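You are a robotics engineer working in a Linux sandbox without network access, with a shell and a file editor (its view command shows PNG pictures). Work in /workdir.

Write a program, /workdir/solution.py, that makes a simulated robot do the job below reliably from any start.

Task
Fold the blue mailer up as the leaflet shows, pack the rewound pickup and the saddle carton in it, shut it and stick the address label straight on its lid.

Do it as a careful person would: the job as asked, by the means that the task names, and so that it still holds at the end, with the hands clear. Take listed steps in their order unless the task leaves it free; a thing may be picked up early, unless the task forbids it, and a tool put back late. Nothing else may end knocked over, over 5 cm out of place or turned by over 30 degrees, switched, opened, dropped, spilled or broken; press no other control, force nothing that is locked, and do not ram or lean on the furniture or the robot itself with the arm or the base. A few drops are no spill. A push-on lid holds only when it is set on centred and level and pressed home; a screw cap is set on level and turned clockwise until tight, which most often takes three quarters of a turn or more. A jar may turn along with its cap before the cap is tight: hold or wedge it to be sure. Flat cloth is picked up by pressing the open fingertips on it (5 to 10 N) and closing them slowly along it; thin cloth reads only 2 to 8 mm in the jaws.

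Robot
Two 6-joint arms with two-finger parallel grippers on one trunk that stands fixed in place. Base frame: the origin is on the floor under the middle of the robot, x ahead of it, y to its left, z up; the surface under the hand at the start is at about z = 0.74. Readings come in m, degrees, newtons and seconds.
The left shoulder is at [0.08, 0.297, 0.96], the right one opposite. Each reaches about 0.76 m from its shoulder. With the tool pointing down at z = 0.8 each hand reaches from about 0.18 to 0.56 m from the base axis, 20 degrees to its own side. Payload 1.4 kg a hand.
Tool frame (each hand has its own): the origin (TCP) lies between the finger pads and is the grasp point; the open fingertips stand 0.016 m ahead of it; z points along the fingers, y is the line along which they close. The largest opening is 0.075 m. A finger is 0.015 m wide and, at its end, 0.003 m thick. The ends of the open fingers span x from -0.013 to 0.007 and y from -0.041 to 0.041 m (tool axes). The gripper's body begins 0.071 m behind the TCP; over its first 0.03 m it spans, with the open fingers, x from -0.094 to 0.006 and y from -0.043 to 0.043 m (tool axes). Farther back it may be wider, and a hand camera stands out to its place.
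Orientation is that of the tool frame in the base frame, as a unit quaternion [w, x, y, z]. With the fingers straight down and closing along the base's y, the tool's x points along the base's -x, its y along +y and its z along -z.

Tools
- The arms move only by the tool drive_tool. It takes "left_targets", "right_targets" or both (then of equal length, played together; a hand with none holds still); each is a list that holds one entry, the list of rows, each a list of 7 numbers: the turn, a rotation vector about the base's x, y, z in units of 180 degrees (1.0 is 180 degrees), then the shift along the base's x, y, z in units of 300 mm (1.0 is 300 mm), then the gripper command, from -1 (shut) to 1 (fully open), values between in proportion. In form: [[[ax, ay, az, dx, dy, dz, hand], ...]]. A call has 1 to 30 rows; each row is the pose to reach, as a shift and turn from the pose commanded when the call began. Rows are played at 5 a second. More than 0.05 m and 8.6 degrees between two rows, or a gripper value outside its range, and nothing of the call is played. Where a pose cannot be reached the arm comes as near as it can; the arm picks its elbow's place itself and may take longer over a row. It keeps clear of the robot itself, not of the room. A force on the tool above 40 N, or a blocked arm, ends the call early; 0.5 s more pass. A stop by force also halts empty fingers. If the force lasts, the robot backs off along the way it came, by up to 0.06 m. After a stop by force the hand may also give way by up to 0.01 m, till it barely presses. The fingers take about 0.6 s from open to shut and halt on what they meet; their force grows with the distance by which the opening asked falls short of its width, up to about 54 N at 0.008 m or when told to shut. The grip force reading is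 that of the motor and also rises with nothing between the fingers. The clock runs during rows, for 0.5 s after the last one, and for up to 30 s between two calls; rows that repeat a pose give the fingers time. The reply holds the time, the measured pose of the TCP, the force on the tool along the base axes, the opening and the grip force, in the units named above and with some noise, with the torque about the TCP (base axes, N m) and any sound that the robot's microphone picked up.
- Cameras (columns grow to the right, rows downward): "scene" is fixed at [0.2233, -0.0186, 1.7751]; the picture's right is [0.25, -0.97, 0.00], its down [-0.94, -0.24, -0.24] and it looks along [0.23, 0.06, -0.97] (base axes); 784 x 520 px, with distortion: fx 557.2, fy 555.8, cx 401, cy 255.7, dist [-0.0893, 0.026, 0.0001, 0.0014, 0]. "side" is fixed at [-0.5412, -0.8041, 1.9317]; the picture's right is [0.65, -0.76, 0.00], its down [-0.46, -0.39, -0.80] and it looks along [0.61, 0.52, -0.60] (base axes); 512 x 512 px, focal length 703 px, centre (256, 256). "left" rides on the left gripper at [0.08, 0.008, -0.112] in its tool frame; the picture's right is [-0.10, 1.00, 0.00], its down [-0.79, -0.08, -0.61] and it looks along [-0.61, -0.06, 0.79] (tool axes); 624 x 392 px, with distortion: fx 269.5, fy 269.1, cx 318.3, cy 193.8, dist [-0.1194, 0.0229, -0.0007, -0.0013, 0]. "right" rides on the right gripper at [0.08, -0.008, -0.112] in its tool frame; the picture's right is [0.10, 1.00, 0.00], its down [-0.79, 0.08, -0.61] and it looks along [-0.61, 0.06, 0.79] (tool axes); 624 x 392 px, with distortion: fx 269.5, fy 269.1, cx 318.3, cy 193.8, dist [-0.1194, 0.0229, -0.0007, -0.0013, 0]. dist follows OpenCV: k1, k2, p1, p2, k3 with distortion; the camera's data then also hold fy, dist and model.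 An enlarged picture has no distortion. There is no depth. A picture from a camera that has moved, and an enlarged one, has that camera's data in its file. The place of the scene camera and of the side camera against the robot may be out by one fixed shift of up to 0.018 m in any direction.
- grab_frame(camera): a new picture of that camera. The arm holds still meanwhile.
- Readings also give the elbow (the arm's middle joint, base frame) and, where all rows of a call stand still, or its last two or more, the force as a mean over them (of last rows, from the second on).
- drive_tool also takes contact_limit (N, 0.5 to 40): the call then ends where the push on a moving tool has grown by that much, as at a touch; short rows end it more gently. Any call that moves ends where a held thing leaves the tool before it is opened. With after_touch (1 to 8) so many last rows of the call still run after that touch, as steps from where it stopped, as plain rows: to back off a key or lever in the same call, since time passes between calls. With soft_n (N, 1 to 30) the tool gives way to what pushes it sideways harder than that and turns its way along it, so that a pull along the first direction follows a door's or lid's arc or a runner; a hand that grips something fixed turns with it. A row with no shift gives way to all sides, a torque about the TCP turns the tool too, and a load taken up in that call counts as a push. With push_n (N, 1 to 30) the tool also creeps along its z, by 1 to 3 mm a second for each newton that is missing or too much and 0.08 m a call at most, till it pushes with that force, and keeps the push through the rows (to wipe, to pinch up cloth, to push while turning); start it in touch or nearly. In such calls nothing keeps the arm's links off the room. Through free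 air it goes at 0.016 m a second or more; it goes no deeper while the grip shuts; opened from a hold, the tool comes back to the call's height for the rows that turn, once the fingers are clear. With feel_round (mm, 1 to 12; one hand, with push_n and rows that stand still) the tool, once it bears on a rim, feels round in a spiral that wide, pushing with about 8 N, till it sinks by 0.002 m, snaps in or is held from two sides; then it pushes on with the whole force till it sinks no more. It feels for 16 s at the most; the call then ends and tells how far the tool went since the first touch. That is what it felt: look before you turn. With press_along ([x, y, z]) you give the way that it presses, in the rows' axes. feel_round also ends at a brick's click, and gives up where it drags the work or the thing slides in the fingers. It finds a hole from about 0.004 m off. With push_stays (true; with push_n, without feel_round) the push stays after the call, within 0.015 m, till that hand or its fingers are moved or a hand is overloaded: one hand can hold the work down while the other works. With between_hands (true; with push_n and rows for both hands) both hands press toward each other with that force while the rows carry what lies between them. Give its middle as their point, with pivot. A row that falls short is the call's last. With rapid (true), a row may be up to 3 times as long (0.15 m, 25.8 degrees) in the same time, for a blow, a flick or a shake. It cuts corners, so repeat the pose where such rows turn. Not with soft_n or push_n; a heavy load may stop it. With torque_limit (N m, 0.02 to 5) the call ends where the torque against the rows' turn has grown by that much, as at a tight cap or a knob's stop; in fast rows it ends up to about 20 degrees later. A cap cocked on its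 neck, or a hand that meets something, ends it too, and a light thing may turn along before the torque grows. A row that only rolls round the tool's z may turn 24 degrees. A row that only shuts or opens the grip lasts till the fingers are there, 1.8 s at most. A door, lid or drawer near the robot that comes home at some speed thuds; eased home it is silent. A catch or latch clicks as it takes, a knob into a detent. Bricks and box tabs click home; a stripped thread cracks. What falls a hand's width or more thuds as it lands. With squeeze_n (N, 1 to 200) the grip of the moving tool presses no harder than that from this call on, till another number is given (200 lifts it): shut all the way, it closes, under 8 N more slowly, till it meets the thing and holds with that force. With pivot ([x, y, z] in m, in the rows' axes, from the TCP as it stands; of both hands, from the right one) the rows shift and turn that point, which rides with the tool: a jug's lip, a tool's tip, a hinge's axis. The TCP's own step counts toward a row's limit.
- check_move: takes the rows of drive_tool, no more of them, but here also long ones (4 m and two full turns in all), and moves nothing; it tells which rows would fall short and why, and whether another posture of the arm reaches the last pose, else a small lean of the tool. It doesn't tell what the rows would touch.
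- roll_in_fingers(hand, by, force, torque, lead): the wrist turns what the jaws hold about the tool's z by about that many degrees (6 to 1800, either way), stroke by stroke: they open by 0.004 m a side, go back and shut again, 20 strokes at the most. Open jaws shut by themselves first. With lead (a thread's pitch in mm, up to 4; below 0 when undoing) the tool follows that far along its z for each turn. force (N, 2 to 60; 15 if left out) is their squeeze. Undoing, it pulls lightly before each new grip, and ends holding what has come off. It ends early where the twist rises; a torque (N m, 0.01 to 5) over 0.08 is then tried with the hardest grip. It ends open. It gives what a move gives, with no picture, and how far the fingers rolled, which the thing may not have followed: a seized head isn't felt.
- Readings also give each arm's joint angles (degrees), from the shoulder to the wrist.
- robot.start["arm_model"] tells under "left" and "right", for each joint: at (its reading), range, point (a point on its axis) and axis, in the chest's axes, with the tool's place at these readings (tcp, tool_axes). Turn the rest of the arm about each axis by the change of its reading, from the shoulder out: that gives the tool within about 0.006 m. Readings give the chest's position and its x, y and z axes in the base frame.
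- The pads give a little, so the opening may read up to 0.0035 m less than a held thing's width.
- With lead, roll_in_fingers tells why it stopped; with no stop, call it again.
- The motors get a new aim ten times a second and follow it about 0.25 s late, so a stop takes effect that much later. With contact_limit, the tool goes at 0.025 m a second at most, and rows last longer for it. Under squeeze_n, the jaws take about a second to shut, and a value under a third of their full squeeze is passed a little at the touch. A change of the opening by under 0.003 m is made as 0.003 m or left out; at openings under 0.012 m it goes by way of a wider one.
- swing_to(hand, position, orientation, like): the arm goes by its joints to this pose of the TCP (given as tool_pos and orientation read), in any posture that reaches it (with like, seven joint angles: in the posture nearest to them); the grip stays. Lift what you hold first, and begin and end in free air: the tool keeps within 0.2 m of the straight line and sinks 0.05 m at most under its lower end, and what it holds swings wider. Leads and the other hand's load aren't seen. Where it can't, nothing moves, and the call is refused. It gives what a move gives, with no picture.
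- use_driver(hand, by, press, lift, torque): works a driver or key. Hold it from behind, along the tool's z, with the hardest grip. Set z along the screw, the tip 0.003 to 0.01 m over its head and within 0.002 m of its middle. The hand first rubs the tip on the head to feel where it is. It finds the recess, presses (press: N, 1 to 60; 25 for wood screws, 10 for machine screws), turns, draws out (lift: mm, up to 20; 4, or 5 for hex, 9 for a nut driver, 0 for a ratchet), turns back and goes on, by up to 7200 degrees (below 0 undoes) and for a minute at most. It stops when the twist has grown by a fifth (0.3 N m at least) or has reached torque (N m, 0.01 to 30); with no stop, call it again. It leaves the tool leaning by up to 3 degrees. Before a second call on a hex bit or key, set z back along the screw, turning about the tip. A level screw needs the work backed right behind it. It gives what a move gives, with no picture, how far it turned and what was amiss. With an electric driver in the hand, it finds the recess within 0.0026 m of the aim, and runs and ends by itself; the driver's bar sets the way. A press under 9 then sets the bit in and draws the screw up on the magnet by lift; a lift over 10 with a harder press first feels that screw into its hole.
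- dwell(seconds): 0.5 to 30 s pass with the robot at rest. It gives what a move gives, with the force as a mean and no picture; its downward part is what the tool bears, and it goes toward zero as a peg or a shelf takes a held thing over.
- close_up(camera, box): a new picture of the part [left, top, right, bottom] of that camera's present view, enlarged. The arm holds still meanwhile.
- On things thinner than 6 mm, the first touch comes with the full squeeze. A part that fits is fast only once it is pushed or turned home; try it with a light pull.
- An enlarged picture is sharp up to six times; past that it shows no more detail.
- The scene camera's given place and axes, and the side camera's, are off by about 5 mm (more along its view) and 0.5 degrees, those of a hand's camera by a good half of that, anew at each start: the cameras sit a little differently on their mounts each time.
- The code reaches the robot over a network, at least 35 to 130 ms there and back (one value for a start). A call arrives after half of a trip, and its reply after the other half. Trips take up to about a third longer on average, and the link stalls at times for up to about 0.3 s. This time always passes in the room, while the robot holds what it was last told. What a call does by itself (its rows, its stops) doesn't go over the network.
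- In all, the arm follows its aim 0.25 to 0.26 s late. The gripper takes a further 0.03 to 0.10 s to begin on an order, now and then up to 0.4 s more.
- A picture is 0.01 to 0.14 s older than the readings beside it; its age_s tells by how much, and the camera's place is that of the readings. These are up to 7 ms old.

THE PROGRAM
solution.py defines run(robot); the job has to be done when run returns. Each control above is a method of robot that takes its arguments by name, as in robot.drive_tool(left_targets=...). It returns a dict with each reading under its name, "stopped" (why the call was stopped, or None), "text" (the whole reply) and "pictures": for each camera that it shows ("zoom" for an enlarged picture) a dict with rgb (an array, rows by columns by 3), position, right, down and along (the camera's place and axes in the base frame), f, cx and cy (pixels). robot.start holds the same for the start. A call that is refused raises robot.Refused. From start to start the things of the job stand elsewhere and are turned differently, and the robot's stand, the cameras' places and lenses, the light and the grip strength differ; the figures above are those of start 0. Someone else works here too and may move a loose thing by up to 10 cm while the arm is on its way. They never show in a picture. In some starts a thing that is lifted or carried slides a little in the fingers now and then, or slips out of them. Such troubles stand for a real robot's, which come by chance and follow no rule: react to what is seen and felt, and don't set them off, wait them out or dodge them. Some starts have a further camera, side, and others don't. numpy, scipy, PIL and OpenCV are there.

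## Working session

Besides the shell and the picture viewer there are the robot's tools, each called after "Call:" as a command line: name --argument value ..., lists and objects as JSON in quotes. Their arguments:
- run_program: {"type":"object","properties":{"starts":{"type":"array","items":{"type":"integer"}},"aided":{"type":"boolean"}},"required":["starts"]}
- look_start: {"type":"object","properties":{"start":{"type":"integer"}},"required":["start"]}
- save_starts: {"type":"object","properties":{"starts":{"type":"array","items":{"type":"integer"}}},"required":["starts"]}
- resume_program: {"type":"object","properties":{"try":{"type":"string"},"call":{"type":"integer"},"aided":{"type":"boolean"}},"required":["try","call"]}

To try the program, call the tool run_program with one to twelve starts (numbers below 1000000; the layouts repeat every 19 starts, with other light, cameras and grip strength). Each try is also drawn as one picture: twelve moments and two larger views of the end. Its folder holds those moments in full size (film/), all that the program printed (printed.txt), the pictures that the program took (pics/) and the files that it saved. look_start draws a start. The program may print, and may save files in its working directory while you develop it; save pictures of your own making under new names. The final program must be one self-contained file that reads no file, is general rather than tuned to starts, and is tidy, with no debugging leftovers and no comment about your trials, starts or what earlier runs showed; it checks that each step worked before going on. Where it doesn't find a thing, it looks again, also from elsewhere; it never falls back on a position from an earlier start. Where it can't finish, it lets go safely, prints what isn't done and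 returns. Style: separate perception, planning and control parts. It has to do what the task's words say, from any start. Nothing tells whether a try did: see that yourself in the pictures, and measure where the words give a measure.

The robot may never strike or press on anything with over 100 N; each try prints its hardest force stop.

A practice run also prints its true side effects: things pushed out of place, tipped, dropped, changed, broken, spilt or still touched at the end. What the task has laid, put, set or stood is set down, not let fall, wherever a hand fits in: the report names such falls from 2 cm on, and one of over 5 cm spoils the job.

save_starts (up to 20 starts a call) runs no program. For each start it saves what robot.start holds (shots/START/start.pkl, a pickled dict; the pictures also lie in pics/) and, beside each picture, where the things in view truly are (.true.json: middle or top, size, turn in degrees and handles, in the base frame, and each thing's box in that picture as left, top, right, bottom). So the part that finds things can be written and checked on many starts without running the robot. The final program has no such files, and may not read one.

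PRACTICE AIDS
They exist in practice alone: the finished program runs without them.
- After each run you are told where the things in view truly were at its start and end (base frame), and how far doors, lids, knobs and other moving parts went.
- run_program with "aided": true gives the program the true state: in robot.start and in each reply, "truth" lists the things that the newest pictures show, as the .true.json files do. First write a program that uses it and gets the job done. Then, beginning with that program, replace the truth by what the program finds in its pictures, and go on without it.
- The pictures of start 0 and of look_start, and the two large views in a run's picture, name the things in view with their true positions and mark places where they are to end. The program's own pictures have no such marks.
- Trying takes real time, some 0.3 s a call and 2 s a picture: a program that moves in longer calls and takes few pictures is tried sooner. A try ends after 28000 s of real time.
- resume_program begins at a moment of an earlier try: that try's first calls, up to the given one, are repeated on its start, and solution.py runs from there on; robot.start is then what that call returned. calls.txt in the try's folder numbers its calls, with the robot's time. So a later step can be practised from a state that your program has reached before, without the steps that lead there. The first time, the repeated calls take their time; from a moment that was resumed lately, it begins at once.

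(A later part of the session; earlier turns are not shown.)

```bash
cd /workdir && ls && wc -l src/*.py dev/*.py
```

```text
__pycache__
dev
pics
runs
shots
solution.py
src
start0
    93 src/10_geometry.py
   130 src/20_things.py
   136 src/30_arm.py
   227 src/40_perception.py
   167 src/50_planning.py
   171 src/55_strokes.py
   103 src/60_control.py
    23 dev/a1.py
    17 dev/a2.py
    14 dev/a3.py
    27 dev/a4.py
    52 dev/a5.py
   101 dev/cal.py
    18 dev/dry.py
    18 dev/e1.py
    28 dev/e10.py
    25 dev/e11.py
    22 dev/e12.py
    22 dev/e13.py
    12 dev/e14.py
    14 dev/e15.py
    13 dev/e16.py
    24 dev/e2.py
    26 dev/e3.py
    23 dev/e4.py
     3 dev/e5.py
    27 dev/e6.py
    27 dev/e7.py
    26 dev/e8.py
    20 dev/e9.py
    21 dev/fake.py
    23 dev/geom0.py
    57 dev/harness.py
    91 dev/lib0.py
    43 dev/lib1.py
    47 dev/lib2.py
    27 dev/lib3.py
    13 dev/mont.py
    17 dev/t1.py
  1948 total
```

```bash
cd /workdir && cat src/10_geometry.py src/20_things.py src/30_arm.py
```

```text
"""Fold a roll-end mailer, pack two things in it, shut it and label it.

Lengths are in millimetres, joint angles in radians and all other angles in degrees.
The mailer's own frame has X to the right, Y from the front wall to the lid and Z up.
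"""
import itertools

import cv2
import numpy as np
from scipy.optimize import least_squares
from scipy.sparse.csgraph import dijkstra
from scipy.spatial.transform import Rotation

X, Y, Z = np.eye(3)
HANDS = ("left", "right")
SIDE = {"left": -1, "right": 1}


class Trouble(Exception):
    """A step cannot be done or did not work."""


# ======================================================================================
# Geometry
# ======================================================================================

def sin(degrees):
    return np.sin(np.radians(degrees))


def cos(degrees):
    return np.cos(np.radians(degrees))


def unit(v):
    v = np.asarray(v, float)
    return v / np.linalg.norm(v, axis=-1, keepdims=True)


def turn(axis, degrees):
    return cv2.Rodrigues(unit(axis) * np.radians(degrees))[0]


def pose(position=(0, 0, 0), axes=np.eye(3)):
    position, axes = np.asarray(position, float), np.asarray(axes, float)
    frame = np.zeros(np.broadcast_shapes(position.shape[:-1], axes.shape[:-2]) + (4, 4))
    frame[..., :3, :3], frame[..., :3, 3], frame[..., 3, 3] = axes, position, 1
    return frame


def small_motion(x):
    """The pose for a shift x[:3] and a rotation vector x[3:6] in degrees."""
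    return pose(x[:3], cv2.Rodrigues(np.radians(np.array(x[3:6], float)))[0])


def flat_pose(x, y, yaw, z):
    return pose((x, y, z), turn(Z, yaw))


def yaw_of(frame):
    return np.degrees(np.arctan2(frame[1, 0], frame[0, 0]))


def wrap(angle, period=360):
    return (angle + period / 2) % period - period / 2


def apply(frame, points):
    return np.asarray(points, float) @ frame[:3, :3].T + frame[:3, 3]


def inverse(frame):
    return np.linalg.inv(frame)


def turn_between(a, b):
    """The rotation vector, in degrees, that takes the axes of pose a to those of pose b."""
    return np.degrees(Rotation.from_matrix(b[..., :3, :3] @ np.swapaxes(a[..., :3, :3], -1, -2)).as_rotvec())


def blend(a, b, share):
    axes = cv2.Rodrigues(np.radians(turn_between(a, b)) * share)[0] @ a[:3, :3]
    return pose(a[:3, 3] * (1 - share) + b[:3, 3] * share, axes)


def arc(centre, radius, first, last, count):
    return [(centre[0] + radius * cos(a), centre[1] + radius * sin(a)) for a in np.linspace(first, last, count)]


def rectangle(x0, x1, y0, y1):
    return [(x0, y0), (x1, y0), (x1, y1), (x0, y1)]


# ======================================================================================
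# Models of the things
# ======================================================================================

TABLE = 740.0
CARD = 2.6
HALF_WIDTH, HALF_DEPTH, WALL = 83.3, 51.5, 58.0
FULL_FOLD = 141.0


class Panel:
    """A flat piece of the blank: its outline there, and the crease that joins it to its parent."""

    def __init__(self, parent, hinge, outward, outline):
        self.parent = parent
        self.hinge = np.array([*hinge, CARD / 2])
        self.outward = np.array([*outward, 0.0])
        self.axis = np.cross(self.outward, Z)
        self.outline = np.array(outline, float)
        if cv2.contourArea(self.outline.astype(np.float32), oriented=True) < 0:
            self.outline = self.outline[::-1]
        hull = cv2.convexHull(self.outline.astype(np.float32))[:, 0].astype(float)
        along = unit(np.roll(hull, -1, 0) - hull)
        self.normals = np.c_[along[:, 1], -along[:, 0]]
        self.limits = (self.normals * hull).sum(1)
        on_crease = np.abs((self.outline - hinge) @ outward) < 1
        self.stiffness = 0.021 * np.ptp(self.outline[on_crease] @ self.axis[:2]) if parent else 0.0


def cut_panels():
    def mirrored(half):
        return half + [(-x, y) for x, y in half[::-1] if x > 0.01]

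    panels = {
        "base": Panel(None, (0, 0), (0, 1), rectangle(-HALF_WIDTH, HALF_WIDTH, -HALF_DEPTH, HALF_DEPTH)),
        "front": Panel("base", (0, -HALF_DEPTH), (0, -1),
                       mirrored(arc((0, -109.6), 11, 90, 0, 5) + [(80, -109.6), (80, -HALF_DEPTH)])),
        "back": Panel("base", (0, HALF_DEPTH), (0, 1), rectangle(-80, 80, HALF_DEPTH, 109.4)),
        "lid": Panel("back", (0, 109.4), (0, 1), rectangle(-72.5, 72.5, 109.4, 209.4)),
        "tuck": Panel("lid", (0, 209.4), (0, 1), mirrored([(67.3, 209.4)] + arc((46.3, 240.3), 21, 0, 90, 5))),
    }
    ear = [(80, 55), (123.5, 55), (127.5, 59), (127.5, 92), (102, 106), (80, 107.3)]
    wing = [(72.5, 112.5), (79, 113.5), (86, 116.5), (94.5, 122.3), (103, 130.5), (113, 143.5), (121, 155),
            (121, 185.5), (72.5, 202.5)]
    for name, s in SIDE.items():
        def add(part, parent, hinge_x, outline):
            panels[f"{name} {part}"] = Panel(parent, (s * hinge_x, 0), (s, 0), [(s * x, y) for x, y in outline])
        add("front ear", "front", 80, [(x, -y) for x, y in ear])
        add("back ear", "back", 80, ear)
        add("outer", "base", HALF_WIDTH, rectangle(HALF_WIDTH, 141.3, -52.9, 52.9))
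        add("top", f"{name} outer", 141.3, rectangle(141.3, 148.1, -48.7, 48.7))
        add("inner", f"{name} top", 148.1, [(148.1, -48.4), (204.3, -45.8), (204.3, 45.8), (148.1, 48.4)])
        add("wing", "lid", 72, wing)
    return panels


PANELS = cut_panels()
CREASES = [name for name in PANELS if name != "base"]


class Mailer:
    """The mailer's place on the table and the angle of each crease."""

    def __init__(self, frame, angles=None):
        self.frame = frame
        self.angles = dict.fromkeys(CREASES, 0.0) | (angles or {})
        self.frames = None

    def folded(self, angles):
        return Mailer(self.frame, self.angles | angles)

    def moved(self, frame):
        return Mailer(frame, self.angles)

    def panel_frames(self):
        """For each panel, the pose that takes its points from the flat blank to the room."""
        if self.frames is None:
            self.frames = {"base": self.frame}
            for name in CREASES:
                panel = PANELS[name]
                axes = turn(panel.axis, self.angles[name])
                self.frames[name] = self.frames[panel.parent] @ pose(panel.hinge - axes @ panel.hinge, axes)
        return self.frames

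    def point(self, x, y, z=0.0):
        return apply(self.frame, (x, y, z))

    def top(self):
        frames = self.panel_frames()
        return max((panel.outline @ frames[name][2, :2]).max() + frames[name][2, 3] for name, panel in PANELS.items()) + CARD

    def direction(self, x, y, z=0.0):
        return self.frame[:3, :3] @ (x, y, z)

    def torque(self, name, angle):
        """What it takes, in N mm, to bend a crease from where it rests to this angle."""
        return PANELS[name].stiffness * np.clip(angle - self.angles[name] + 3, 0, angle / 2 + 6)

    def sprung_back(self, angles, held=False):
        """The mailer after creases were bent to these angles and let go: they keep about half."""
        share = 0.58 if held else 0.52
        return self.folded({name: max(self.angles[name], share * angle - 3) for name, angle in angles.items()})

    def distances(self, points, names=PANELS, within=np.inf):
        """How far each point is from the nearest of these panels; exact up to the given distance."""
        frames = self.panel_frames()
        nearest = np.full(len(points), np.inf, points.dtype)
        for name in names:
            panel, frame = PANELS[name], frames[name].astype(points.dtype)
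            above = np.abs(points @ frame[:3, 2] - frame[:3, 3] @ frame[:3, 2] - CARD / 2) - CARD / 2
            near = np.flatnonzero(above < within)
            flat = frame[:3, :2].T @ (points[near] - frame[:3, 3]).T
            beside = (panel.normals.astype(points.dtype) @ flat - panel.limits.astype(points.dtype)[:, None]).max(0)
            nearest[near] = np.minimum(nearest[near], np.hypot(np.maximum(beside, 0), np.maximum(above[near], 0)))
        return nearest


class Block:
    """A box-shaped thing or obstacle; the frame's origin is its middle."""

    def __init__(self, frame, size):
        self.frame, self.size = frame, np.array(size, float)
        self.top = frame[2, 3] + np.abs(frame[2, :3]) @ self.size / 2

    def distances(self, points):
        frame = self.frame.astype(points.dtype)
        beyond = np.abs(frame[:3, :3].T @ (points - frame[:3, 3]).T) - self.size.astype(points.dtype)[:, None] / 2
        return np.sqrt((np.maximum(beyond, 0) ** 2).sum(0)) + np.minimum(beyond.max(0), 0)


# ======================================================================================
# Model of the arms
# ======================================================================================

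FINGER_TIP = 16.0
FULL_OPENING = 75.0
SHOULDER_OUT, UPPER_ARM, FOREARM, WRIST, HAND_LENGTH, HAND_OFFSET = 20.0, 264.0, 252.24, 74.0, 166.3, 44.0
FOREARM_BEND = np.radians(13.76)
REAL_JOINTS = [0, 1, 3, 4, 5, 6]
JOINT_STIFFNESS = np.array([78e3, 78e3, 78e3, 11e3, 11e3, 11e3])
DOWN = np.diag([-1.0, 1.0, -1.0])
TIP_IN_TOOL = pose((0, 0, FINGER_TIP))
PLATFORM = Block(pose((0, 0, 868)), (330, 900, 50))


def spin(axis, angles):
    """Rotation matrices about the x, y or z axis (0, 1 or 2) for an array of angles in radians."""
    i, j = (axis + 1) % 3, (axis + 2) % 3
    matrix = np.zeros(np.shape(angles) + (3, 3))
    matrix[..., axis, axis] = 1
    matrix[..., i, i] = matrix[..., j, j] = np.cos(angles)
    matrix[..., j, i], matrix[..., i, j] = np.sin(angles), -np.sin(angles)
    return matrix


def finger_balls():
    """Spheres (x, y, z, radius) that fill both shut fingers, in the frame between the fingertips."""
    balls = []
    for back, thick, heel in ((1.5, 3, -5.5), (6, 3.6, -9), (12, 4.2, -14), (19, 5, -20), (27, 6.5, -27),
                              (36, 11, -33), (47, 15, -42), (60, 20, -56), (74, 22, -82)):
        for x in np.linspace(heel, 7 - thick / 2, max(2, int((7 - heel) / max(thick, 7)) + 1)):
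            balls += [(x, s * (0.045 * back + thick / 2), -back, thick / 2) for s in (-1, 1)]
    return balls


FINGER_BALLS = finger_balls()
HAND_BALLS = np.array(FINGER_BALLS
                      + [(x, y, -104, 15) for x in np.linspace(-81, -7, 4) for y in np.linspace(-30, 30, 4)]
                      + [(-44, 0, -z, 32) for z in (135, 160, 181)] + [(-84, 0, -130, 14)]
                      + [(x, 0, -139, 8) for x in (0, 20, 40, 60)] + [(87, 0, -138, 22)])
SPREAD = np.sign(HAND_BALLS[:, 1]) * (np.arange(len(HAND_BALLS)) < len(FINGER_BALLS)) / 2
LINKS = ((40, 5), (38, 7), (34, 3), (39, 2), (30, 2))
BALL_RADII = np.concatenate([HAND_BALLS[:, 3]] + [np.full(count, radius) for radius, count in LINKS]).astype(np.float32)
BALL_BACK = np.r_[-HAND_BALLS[:, 2], np.full(len(BALL_RADII) - len(HAND_BALLS), 200)].astype(np.float32)


class Arm:
    """Kinematics of one arm. Poses are those of the point between the fingertips."""

    def __init__(self, name, model, chest):
        self.name = name
        self.mirror = -SIDE[name]
        points = 1000 * (np.array(model["point"]) + chest)
        self.root = np.array([points[0, 0], points[0, 1], points[1, 2]])
        self.limits = np.radians(np.array(model["range"])[REAL_JOINTS])
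        self.zero_error = np.zeros(6)

    def skeleton(self, q):
        """Shoulder, elbow, wrist and hand joints, the wrist's axes and the fingertips' pose."""
        heading = spin(2, -self.mirror * q[..., 0])
        upper = q[..., 1]
        fore = upper + q[..., 2] - FOREARM_BEND
        pitch = upper + q[..., 2] + q[..., 3]
        shoulder = self.root + SHOULDER_OUT * heading[..., 0]
        elbow = shoulder + UPPER_ARM * (heading @ spin(1, upper))[..., 2]
        wrist = elbow + FOREARM * (heading @ spin(1, fore))[..., 2]
        wrist_axes = heading @ spin(1, pitch - np.pi)
        hand = wrist - WRIST * wrist_axes[..., 2]
        axes = wrist_axes @ spin(0, self.mirror * (q[..., 4] - np.pi / 2)) @ spin(2, self.mirror * q[..., 5]) @ DOWN
        tip = pose(hand + axes @ (HAND_OFFSET, 0, HAND_LENGTH + FINGER_TIP), axes)
        return shoulder, elbow, wrist, hand, wrist_axes, tip

    def forward(self, q):
        return self.skeleton(q)[-1]

    def solve(self, tip):
        """Joint angles for poses of the fingertips, and how many degrees they stay within the limits."""
        axes = tip[..., :3, :3]
        hand = tip[..., :3, 3] - axes @ (HAND_OFFSET, 0, HAND_LENGTH + FINGER_TIP) - self.root
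        heading = np.arctan2(hand[..., 1], hand[..., 0])
        local = spin(2, -heading) @ axes @ DOWN
        tilt = np.arctan2(local[..., 0, 2], local[..., 2, 2])
        yaw = np.arcsin(np.clip(-local[..., 1, 2], -1, 1))
        roll = np.arctan2(local[..., 1, 0], local[..., 1, 1])
        out = np.hypot(hand[..., 0], hand[..., 1]) - SHOULDER_OUT + WRIST * np.sin(tilt)
        up = hand[..., 2] + WRIST * np.cos(tilt)
        stretch = (out ** 2 + up ** 2 - UPPER_ARM ** 2 - FOREARM ** 2) / (2 * UPPER_ARM * FOREARM)
        bend = np.arccos(np.clip(stretch, -1, 1))
        upper = np.arctan2(out, up) - np.arctan2(FOREARM * np.sin(bend), UPPER_ARM + FOREARM * np.cos(bend))
        elbow = bend + FOREARM_BEND
        q = np.stack([-self.mirror * heading, upper, elbow, tilt + np.pi - upper - elbow,
                      self.mirror * yaw + np.pi / 2, self.mirror * roll], -1)
        slack = np.degrees(np.minimum(q - self.limits[:, 0], self.limits[:, 1] - q).min(-1))
        slack = np.minimum(slack, np.degrees(np.minimum(bend, np.pi / 2 - np.abs(yaw))) - 12)
        return q, np.where(stretch < 1, slack, -90)

    def sag(self, q):
        """How far each joint gives under the arm's weight beyond what its motor reads."""
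        shoulder, elbow, wrist, hand, axes, tip = self.skeleton(q)
        gripper = tip[..., :3, 3] + tip[..., :3, :3] @ (-42, 0, -116)
        loads = [((shoulder + elbow) / 2, 1.4), ((elbow + wrist) / 2, 1.0), ((wrist + hand) / 2, 0.45),
                 (hand, 0.4), (gripper, 0.7)]

        def moment(joint, axis, carried):
            return sum((np.cross(at - joint, -0.00981 * mass * Z) * axis).sum(-1) for at, mass in carried)

        give = np.zeros(q.shape)
        give[..., 1] = 0.07 * moment(shoulder, axes[..., 1], loads)
        give[..., 3] = 0.6 * moment(wrist, axes[..., 1], loads[2:])
        give[..., 4] = 0.35 * moment(hand, self.mirror * axes[..., 0], loads[4:])
        return np.radians(give)

    def true_joints(self, motor):
        return motor + self.zero_error + self.sag(motor)

    def motor_joints(self, q):
        return q - self.zero_error - self.sag(q)

    def lead(self, q, force):
        """How far the motors must aim beyond these angles for the fingertips to press with a force."""
        moves = self.forward(q + 1e-4 * np.eye(6))[:, :3, 3] - self.forward(q)[:3, 3]
        return moves @ force / 1e-4 / JOINT_STIFFNESS

    def balls(self, q, opening):
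        """Centres of the spheres (BALL_RADII) that fill the fingers, the hand and the arm."""
        shoulder, elbow, wrist, hand, axes, tip = self.skeleton(q)
        local = HAND_BALLS[:, :3] + np.multiply.outer(opening, SPREAD)[..., None] * Y
        centres = [tip[..., None, :3, 3] + local @ np.swapaxes(tip[..., :3, :3], -1, -2)]
        ahead = axes[..., 0]
        hump = elbow + 58 * np.cross(unit(wrist - elbow), axes[..., 1])
        ends = ((shoulder, elbow), (hump, wrist), (wrist, hand), (hand + 40 * ahead, hand + 68 * ahead),
                (wrist + 30 * ahead, wrist + 60 * ahead))
        for (a, b), (_, count) in zip(ends, LINKS):
            share = np.linspace(0, 1, count)[:, None]
            centres.append(a[..., None, :] * (1 - share) + b[..., None, :] * share)
        return np.concatenate(centres, -2).astype(np.float32)
```

```bash
cd /workdir && cat src/40_perception.py src/50_planning.py
```

```text
# ======================================================================================
# Perception: pictures, the flat blank, calibration
# ======================================================================================

class View:
    """A picture with the camera that took it."""

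    def __init__(self, picture):
        self.rgb = np.asarray(picture["rgb"])
        left, _, right = np.linalg.svd(np.c_[picture["right"], picture["down"], picture["along"]])
        self.given = pose(1000 * np.asarray(picture["position"]), left @ right)
        self.frame = self.given
        self.focal = np.array([picture["f"], picture.get("fy", picture["f"])], float)
        self.centre = np.array([picture["cx"], picture["cy"]], float) - 0.5
        self.dist = np.array(picture.get("dist", np.zeros(5)), float)
        self.size = np.array(self.rgb.shape[1::-1])
        self.hand = self.motor = None
        self.smooth = cv2.GaussianBlur(self.rgb.astype(np.float32), (0, 0), 0.8) + 6
        self.blue = (self.smooth[..., 2] - self.smooth[..., 0]) / (self.smooth[..., 2] + self.smooth[..., 0])

    def project(self, points, frame=None):
        """Pixels of points in the room; those far outside the lens's field come out off the picture."""
        frame = self.frame if frame is None else frame
        local = (np.asarray(points, float) - frame[:3, 3]) @ frame[:3, :3]
        depth = np.maximum(local[..., 2], 1.0)
        x, y = local[..., 0] / depth, local[..., 1] / depth
        r2 = np.minimum(x * x + y * y, 3.2)
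        k1, k2, p1, p2, k3 = self.dist
        radial = 1 + k1 * r2 + k2 * r2 ** 2 + k3 * r2 ** 3
        near = r2 < 3.2
        bent = np.stack([x * radial + near * (2 * p1 * x * y + p2 * (r2 + 2 * x * x)),
                         y * radial + near * (p1 * (r2 + 2 * y * y) + 2 * p2 * x * y)], -1)
        return bent * self.focal + self.centre

    def rays(self, pixels):
        matrix = np.array([[self.focal[0], 0, self.centre[0]], [0, self.focal[1], self.centre[1]], [0, 0, 1]])
        stop = (cv2.TERM_CRITERIA_COUNT, 20, 0)
        flat = cv2.undistortPointsIter(np.asarray(pixels, float).reshape(-1, 1, 2), matrix, self.dist, None, None, stop)
        return unit(np.c_[flat[:, 0], np.ones(len(flat))] @ self.frame[:3, :3].T)

    def on_level(self, pixels, height):
        rays = self.rays(pixels)
        return self.frame[:3, 3] + rays * ((height - self.frame[2, 3]) / rays[:, 2:])

    def shows(self, points, margin=0):
        pixels = self.project(points)
        return ((pixels >= margin) & (pixels < self.size - margin)).all(-1)

    def top_view(self, image, plane, reach, step):
        """The image laid onto a plane: rows along its Y, columns along its X, from -reach to reach."""
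        line = np.arange(-reach, reach + 0.1 * step, step)
        grid = np.stack([*np.meshgrid(line, line), np.zeros((len(line),) * 2)], -1)
        return sample(image, self.project(apply(plane, grid)))


def sample(image, pixels):
    pixels = np.clip(pixels, -9, 9999).astype(np.float32)
    return cv2.remap(image, pixels[..., 0], pixels[..., 1], cv2.INTER_LINEAR,
                     borderMode=cv2.BORDER_CONSTANT, borderValue=(np.nan,) * 4)


def outline_marks(step):
    """Points along the panels' edges: (panel, point in the flat blank, outward direction, is it a cut edge)."""
    marks = []
    flat = Mailer(np.eye(4))
    for name, panel in PANELS.items():
        for a, b in zip(panel.outline, np.roll(panel.outline, -1, 0)):
            length = np.linalg.norm(b - a)
            if length < 6:
                continue
            along = (b - a) / length
            outward = np.array([along[1], -along[0], 0])
            count = max(1, int((length - 4) / step))
            for s in 2 + (np.arange(count) + 0.5) * (length - 4) / count:
                point = np.array([*(a + along * s), CARD / 2])
                marks.append((name, point, outward, flat.distances(point[None] + 4 * outward)[0] > 2))
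    return marks


BLANK_EDGE = np.array([(point, outward) for _, point, outward, cut in outline_marks(5) if cut])


def search_blank(view, near, reach, yaws):
    """The pose of the flat blank that best covers the blue in a picture, and the share it explains."""
    step, half = 3.0, 282
    plane = pose((near[0], near[1], TABLE + CARD))
    blue = np.nan_to_num(view.top_view(view.blue, plane, reach + half, step))
    evidence = (blue > 0.2).astype(np.float32) - (blue < -0.15)
    best = (-np.inf, None)
    for yaw in yaws:
        stencil = np.zeros((int(2 * half / step) + 1,) * 2, np.float32)
        for panel in PANELS.values():
            corners = (panel.outline @ turn(Z, yaw)[:2, :2].T + half) / step
            cv2.fillPoly(stencil, [np.round(corners * 16).astype(np.int32)], 1.0, shift=4)
        rim = cv2.dilate(stencil, np.ones((9, 9))) - stencil
        _, score, _, (column, row) = cv2.minMaxLoc(cv2.matchTemplate(evidence, stencil - rim, cv2.TM_CCORR))
        score /= (stencil + rim).sum()
        if score > best[0]:
            best = (score, flat_pose(near[0] + column * step - reach, near[1] + row * step - reach, yaw, TABLE))
    return best[1], best[0]


def edge_normals(view, points, outward, along, frame=None):
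    """Pixels of edge points and the directions across the edge in the picture."""
    pixels = view.project(points, frame)
    tangent = unit(view.project(points + along, frame) - pixels + 1e-9)
    normals = np.stack([tangent[:, 1], -tangent[:, 0]], -1)
    flip = ((view.project(points + outward, frame) - pixels) * normals).sum(-1) < 0
    return pixels, np.where(flip[:, None], -normals, normals)


def blank_edges(view, blank, frame, reach):
    """Where the flat blank's edges show in a picture: their points on the blank, pixels and normals."""
    local, outward = BLANK_EDGE[:, 0].copy(), BLANK_EDGE[:, 1] @ blank[:3, :3].T
    facing = ((frame[:3, 3] - apply(blank, local)) * outward).sum(-1) > 0
    local[:, 2] = np.where(facing, 0, CARD)
    pixels, normals = edge_normals(view, apply(blank, local), outward, np.cross(outward, Z), frame)
    steps = np.arange(-reach - 3, reach + 3.1, 0.5)
    blue = sample(view.blue, pixels[:, None] + normals[:, None] * steps[:, None])
    fall = np.where((blue[:, :-12] > 0.12) & (blue[:, 12:] < -0.12), blue[:, 4:-8] - blue[:, 8:-4], 0)
    window = np.clip(fall.argmax(1)[:, None] + np.arange(-3, 4), 0, fall.shape[1] - 1)
    weights = np.take_along_axis(fall, window, 1) ** 2 + 1e-9
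    found = pixels + normals * ((steps[6:-6][window] * weights).sum(1) / weights.sum(1))[:, None]
    seen = fall.max(1) > 0.1
    return local[seen], found[seen], normals[seen]


def edge_errors(view, edges, blank, frame):
    local, found, normals = edges
    return ((view.project(apply(blank, local), frame) - found) * normals).sum(-1)


def fit_camera(view, blank, frame):
    """Move a camera until the blank's outline matches its picture; gives the pose and the edges."""
    scale = np.array([20, 20, 20, 4, 4, 4.0])
    about_blank = pose(blank[:3, 3])
    x = np.zeros(6)

    def moved(x):
        return about_blank @ small_motion(x) @ inverse(about_blank) @ frame

    for reach in (24, 14, 8, 4, 3):
        edges = blank_edges(view, blank, moved(x), reach)
        x = least_squares(lambda x: np.r_[edge_errors(view, edges, blank, moved(x)), x / scale], x,
                          loss="soft_l1", f_scale=max(0.5, reach / 10), x_scale=scale).x
    good = np.abs(edge_errors(view, edges, blank, moved(x))) < 1.5
    return moved(x), tuple(part[good] for part in edges)


def read_blank(view, near, reach, yaws):
    """Find the flat blank in a picture: its pose as that camera has it, and its edges; or None."""
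    rough, score = search_blank(view, near, reach, yaws)
    if score < 0.15:
        return None
    frame, edges = fit_camera(view, rough, view.frame)
    if len(edges[0]) < 45:
        return None
    seen = view.frame @ inverse(frame) @ rough
    return flat_pose(seen[0, 3], seen[1, 3], yaw_of(seen), TABLE), edges


def open_fingertips(view):
    """The apexes of the open fingers in their hand's picture: (point in the hand's frame, pixel) of those seen."""
    found = []
    for side in (-1, 1):
        apex = np.array([5.6, side * 39.7, 0])
        top, inside = view.project([apex, (3, side * 43, -25)], view.mount)
        offsets = np.stack(np.meshgrid(np.arange(-20, 20, 0.25), np.arange(-20, 45, 0.25)), -1)
        patch = sample(view.smooth, top + offsets)
        column, row = np.clip(4 * (inside - top + 20), 6, (153, 253)).astype(int)
        finger = np.median(patch[row - 6:row + 6, column - 6:column + 6], (0, 1))
        behind = np.median(patch[:25], (0, 1)) - finger
        if np.linalg.norm(behind) < 40 or patch[:25].std((0, 1)).max() > 12:
            continue
        labels = cv2.connectedComponents(((patch - finger) @ behind < 0.5 * behind @ behind).astype(np.uint8))[1]
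        rows, columns = np.nonzero(labels == labels[row, column])
        if labels[row, column] and rows.min() > 25:
            found.append((apex, top + np.array([columns[rows < rows.min() + 6].mean(), rows.min()]) / 4 - 20))
    return found


class Calibration:
    """What the readings and the cameras' data are off by, found from pictures of the flat blank."""

    def __init__(self, arms):
        self.arms = arms
        self.mounts = {camera: np.zeros(6) for camera in (*HANDS, "scene")}
        self.sightings = []
        self.fingertips = {hand: [] for hand in HANDS}

    def camera_frame(self, view, zero_error=None, mount=None):
        if view.hand is None:
            mount = self.mounts["scene"] if mount is None else mount
            return view.given @ small_motion(mount)
        arm = self.arms[view.hand]
        zero_error = arm.zero_error if zero_error is None else zero_error
        mount = self.mounts[view.hand] if mount is None else mount
        return arm.forward(view.motor + zero_error + view.sag) @ view.mount @ small_motion(mount)

    def solve(self, blank):
        """Fit the joints' zero errors, the cameras' mounts and the blank's pose; gives that pose."""
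        spread = np.r_[[1.5] * 12, ([2.5] * 3 + [0.3] * 3) * 2, [11] * 3, [0.5] * 3, 30, 30, 5]

        def unpack(x):
            zero = {"left": np.radians(x[:6]), "right": np.radians(x[6:12]), None: None}
            mounts = {"left": x[12:18], "right": x[18:24], None: x[24:30]}
            return zero, mounts, blank @ flat_pose(*x[30:], 0)

        def errors(x):
            zero, mounts, frame = unpack(x)
            parts = [x / spread]
            for view, edges in self.sightings:
                camera = self.camera_frame(view, zero[view.hand], mounts[view.hand])
                parts.append(edge_errors(view, edges, frame, camera) * 3 / np.sqrt(len(edges[0])))
            for hand in HANDS:
                for view, point, pixel in self.fingertips[hand]:
                    camera = view.mount @ small_motion(mounts[hand])
                    parts.append(view.project(point, camera) - pixel)
            return np.concatenate(parts)

        zero, mounts, frame = unpack(least_squares(errors, np.zeros(33), x_scale=spread, loss="soft_l1", max_nfev=20).x)
        for hand in HANDS:
            self.arms[hand].zero_error, self.mounts[hand] = zero[hand], mounts[hand]
        self.mounts["scene"] = mounts[None]
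        return frame


# ======================================================================================
# Planning: clearances, the hand's attitude along a stroke, routes through free air
# ======================================================================================

CLEAR = np.minimum(2 + 0.08 * BALL_BACK, 11)
CLEAR_IN_TOUCH = np.where(BALL_BACK < 10, -99, np.minimum(0.07 * BALL_BACK - 2, 6))
CLEAR_OF_ROBOT = 14.0
AMPLE = 25.0


class Stop:
    """A station of a stroke: the poses that may serve, and what the hand does and meets there."""

    def __init__(self, poses, mailer, opening=0.0, force=(0, 0, 0), touch=(), ignore=(), cost=0.0, speed=50.0):
        self.poses = np.reshape(poses, (-1, 4, 4))
        self.cost = cost + np.zeros(len(self.poses))
        self.mailer, self.touch, self.ignore = mailer, touch, ignore
        self.opening, self.force, self.speed = opening, np.array(force, float), speed
        self.pose = self.poses[0]


class Room:
    """What the arms have to keep clear of, besides the mailer and each other."""

    def __init__(self):
        self.blocks = {}

    def slack(self, balls, mailer, touch=(), ignore=(), others=None):
        """For each posture, how much more room its spheres have than they need (AMPLE at most)."""
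        points = balls.reshape(-1, 3)
        radii, clear, in_touch = (np.tile(a, len(balls)) for a in (BALL_RADII, CLEAR, CLEAR_IN_TOUCH))
        lowest = points[:, 2] - radii - clear
        slack = np.minimum(points[:, 2] - radii - TABLE - (in_touch if "table" in touch else clear), AMPLE)

        def limit(top, distances, needed):
            low = np.flatnonzero(lowest < top + AMPLE)
            slack[low] = np.minimum(slack[low], distances(points[low], radii[low]) - radii[low] - needed[low])

        limit(PLATFORM.top, lambda at, _: PLATFORM.distances(at), np.maximum(clear, CLEAR_OF_ROBOT))
        for name, block in self.blocks.items():
            if name not in ignore:
                limit(block.top, lambda at, _: block.distances(at), in_touch if name in touch else clear)
        for touched, needed in ((True, in_touch), (False, clear)):
            names = [name for name in PANELS if (name in touch) == touched and name not in ignore]
            limit(mailer.top(), lambda at, r: mailer.distances(at, names, r + AMPLE + 11), needed)
        slack = slack.reshape(len(balls), -1).min(1)
        if others is not None:
            free = np.flatnonzero(slack > -4)
            slack[free] = np.minimum(slack[free], gaps(balls[free], others) - CLEAR_OF_ROBOT)
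        return slack


def gaps(balls, others):
    """The least distance between each posture's spheres and those of the other arm's postures."""
    coarse = (BALL_BACK > 30) | (np.arange(len(BALL_BACK)) % 6 == 0)
    mine, radii = balls[:, coarse] - others[0, 0], BALL_RADII[coarse]
    least = np.full(len(balls), np.inf)
    for other in others[:, coarse] - others[0, 0]:
        low, high = (other - radii[:, None]).min(0), (other + radii[:, None]).max(0)
        near = (np.maximum(low - mine, mine - high).max(-1) < radii + CLEAR_OF_ROBOT + AMPLE)
        points = mine[near]
        squares = (points ** 2).sum(1) + (other ** 2).sum(1)[:, None] - 2 * other @ points.T
        distances = np.full(near.shape, np.inf, np.float32)
        distances[near] = (np.sqrt(np.maximum(squares, 0)) - radii[:, None]).min(0, initial=np.inf)
        least = np.minimum(least, (distances - radii).min(1))
    return least


def rate(arm, room, stop, chosen, others):
    """The cost of some of a stop's poses: its own, and more near joint limits and obstacles."""
    q, joint_slack = arm.solve(stop.poses[chosen])
    cost = stop.cost[chosen] + np.where(joint_slack < 4, np.inf, np.maximum(16 - joint_slack, 0) ** 2 / 60)
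    open_ = np.flatnonzero(np.isfinite(cost))
    if len(open_):
        slack = room.slack(arm.balls(q[open_], stop.opening), stop.mailer, stop.touch, stop.ignore, others)
        cost[open_] += np.where(slack < -3, np.inf, np.maximum(10 - slack, 0) ** 2 / 60 + np.maximum(-slack, 0) * 2)
    return cost


def plan_stroke(arm, room, stops, others=None):
    """Choose a pose at each stop so that the hand keeps clear and turns little; gives the cost."""
    trail, total, before = [], None, None
    for stop in stops:
        axes = stop.poses[:, :3, :3].reshape(-1, 9).astype(np.float32)
        if before is None:
            best, came = np.zeros(len(axes)), np.zeros(len(axes), int)
        else:
            squares = np.maximum(3 - axes @ before.T, 0) * 3283
            through = np.where(squares < 33 ** 2, squares / 500 + np.sqrt(squares) / 40, np.inf) + total
            best, came = through.min(1), through.argmin(1)
        chosen = np.flatnonzero(np.isfinite(best + stop.cost))
        cost = best[chosen] + rate(arm, room, stop, chosen, others)
        keep = np.argsort(cost)[:min(np.isfinite(cost).sum(), 700)]
        if not len(keep):
            return np.inf
        chosen, total = chosen[keep], cost[keep].astype(np.float32)
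        trail.append((chosen, came[chosen]))
        before = axes[chosen]
    place = 0
    for stop, (chosen, came) in zip(stops[::-1], trail[::-1]):
        stop.pose, place = stop.poses[chosen[place]], came[place]
    return float(total[0]) / len(stops)


def plan_route(arm, room, mailer, start, goal, others):
    """A way through free air between two (pose, opening) pairs, as stops; slow where it is narrow."""
    def state(tip, opening):
        return np.r_[arm.solve(tip)[0], opening]

    def slack(states):
        return room.slack(arm.balls(states[:, :6], states[:, 6]), mailer, others=others)

    def places(states):
        return arm.forward(states[:, :6])[:, :3, 3]

    def leg(a, b):
        states = a + (b - a) * np.linspace(0, 1, int(np.linalg.norm((b - a) * weights) / 7) + 2)[:, None]
        from_ends = np.linalg.norm(places(states)[:, None] - places(ends), axis=-1)
        needed = np.minimum((np.minimum(end_slack, 6) - 1.5 + 0.15 * from_ends).min(1), 6)
        room_left = slack(states)
        return (states, room_left) if (room_left >= needed).all() else None

    weights = np.array([380, 380, 330, 240, 190, 110, 0.6])
    ends = np.array([state(*start), state(*goal)])
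    end_slack = slack(ends)
    random = np.random.default_rng(0)
    nodes = list(ends)
    for (tip, opening), away in itertools.product((start, goal), (20, 50, 100, 170)):
        for way in (-tip[:3, 2], Z, unit(Z - tip[:3, 2]), unit(Z + arm.mirror * Y), unit(Z - X)):
            nodes.append(state(pose(tip[:3, 3] + away * way, tip[:3, :3]), opening))
    spots = random.uniform((250, 60, 880), (480, 400, 1060), (60, 3)) * (1, arm.mirror, 1)
    nodes += [state(natural_pose(arm, spot, *random.normal(0, (20, 20, 50))), goal[1]) for spot in spots]
    nodes = np.array(nodes)
    usable = (arm.solve(arm.forward(nodes[:, :6]))[1] > 3) & (slack(nodes) > 1)
    nodes = nodes[usable | (np.arange(len(nodes)) < 2)]
    lengths = np.linalg.norm((nodes[:, None] - nodes) * weights, axis=-1) + 25
    legs = {}
    for _ in range(400):
        before = dijkstra(lengths, indices=1, return_predecessors=True)[1]
        if before[0] < 0:
            break
        way = [0]
        for _ in nodes:
            way += [before[way[-1]]] * int(way[-1] != 1)
        for pair in zip(way, way[1:]):
            if pair not in legs:
                legs[pair] = leg(*nodes[list(pair)])
            if legs[pair] is None:
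                lengths[pair] = lengths[pair[::-1]] = 0
                break
        else:
            stops = []
            for states, room_left in (legs[pair] for pair in zip(way, way[1:])):
                speeds = np.clip(50 + 9 * np.array([room_left[max(i - 5, 0):i + 6].min() for i in range(len(states))]), 45, 260)
                speeds[-2:] = np.minimum(speeds[-2:], 60)
                stops += [Stop(tip, mailer, opening, speed=speed)
                          for tip, opening, speed in zip(arm.forward(states[:, :6]), states[:, 6], speeds)][1:]
            return stops
    raise Trouble(f"no free way for the {arm.name} arm")


def natural_pose(arm, position, pitch=0.0, sideways=0.0, roll=0.0):
    """Fingers down in the arm's own plane, then pitched outward, swung sideways and rolled."""
    heading = np.degrees(np.arctan2(*(np.asarray(position)[:2] - arm.root[:2])[::-1]))
    return pose(position, turn(Z, heading) @ turn(Y, -pitch) @ turn(X, sideways) @ turn(Z, roll) @ DOWN)
```

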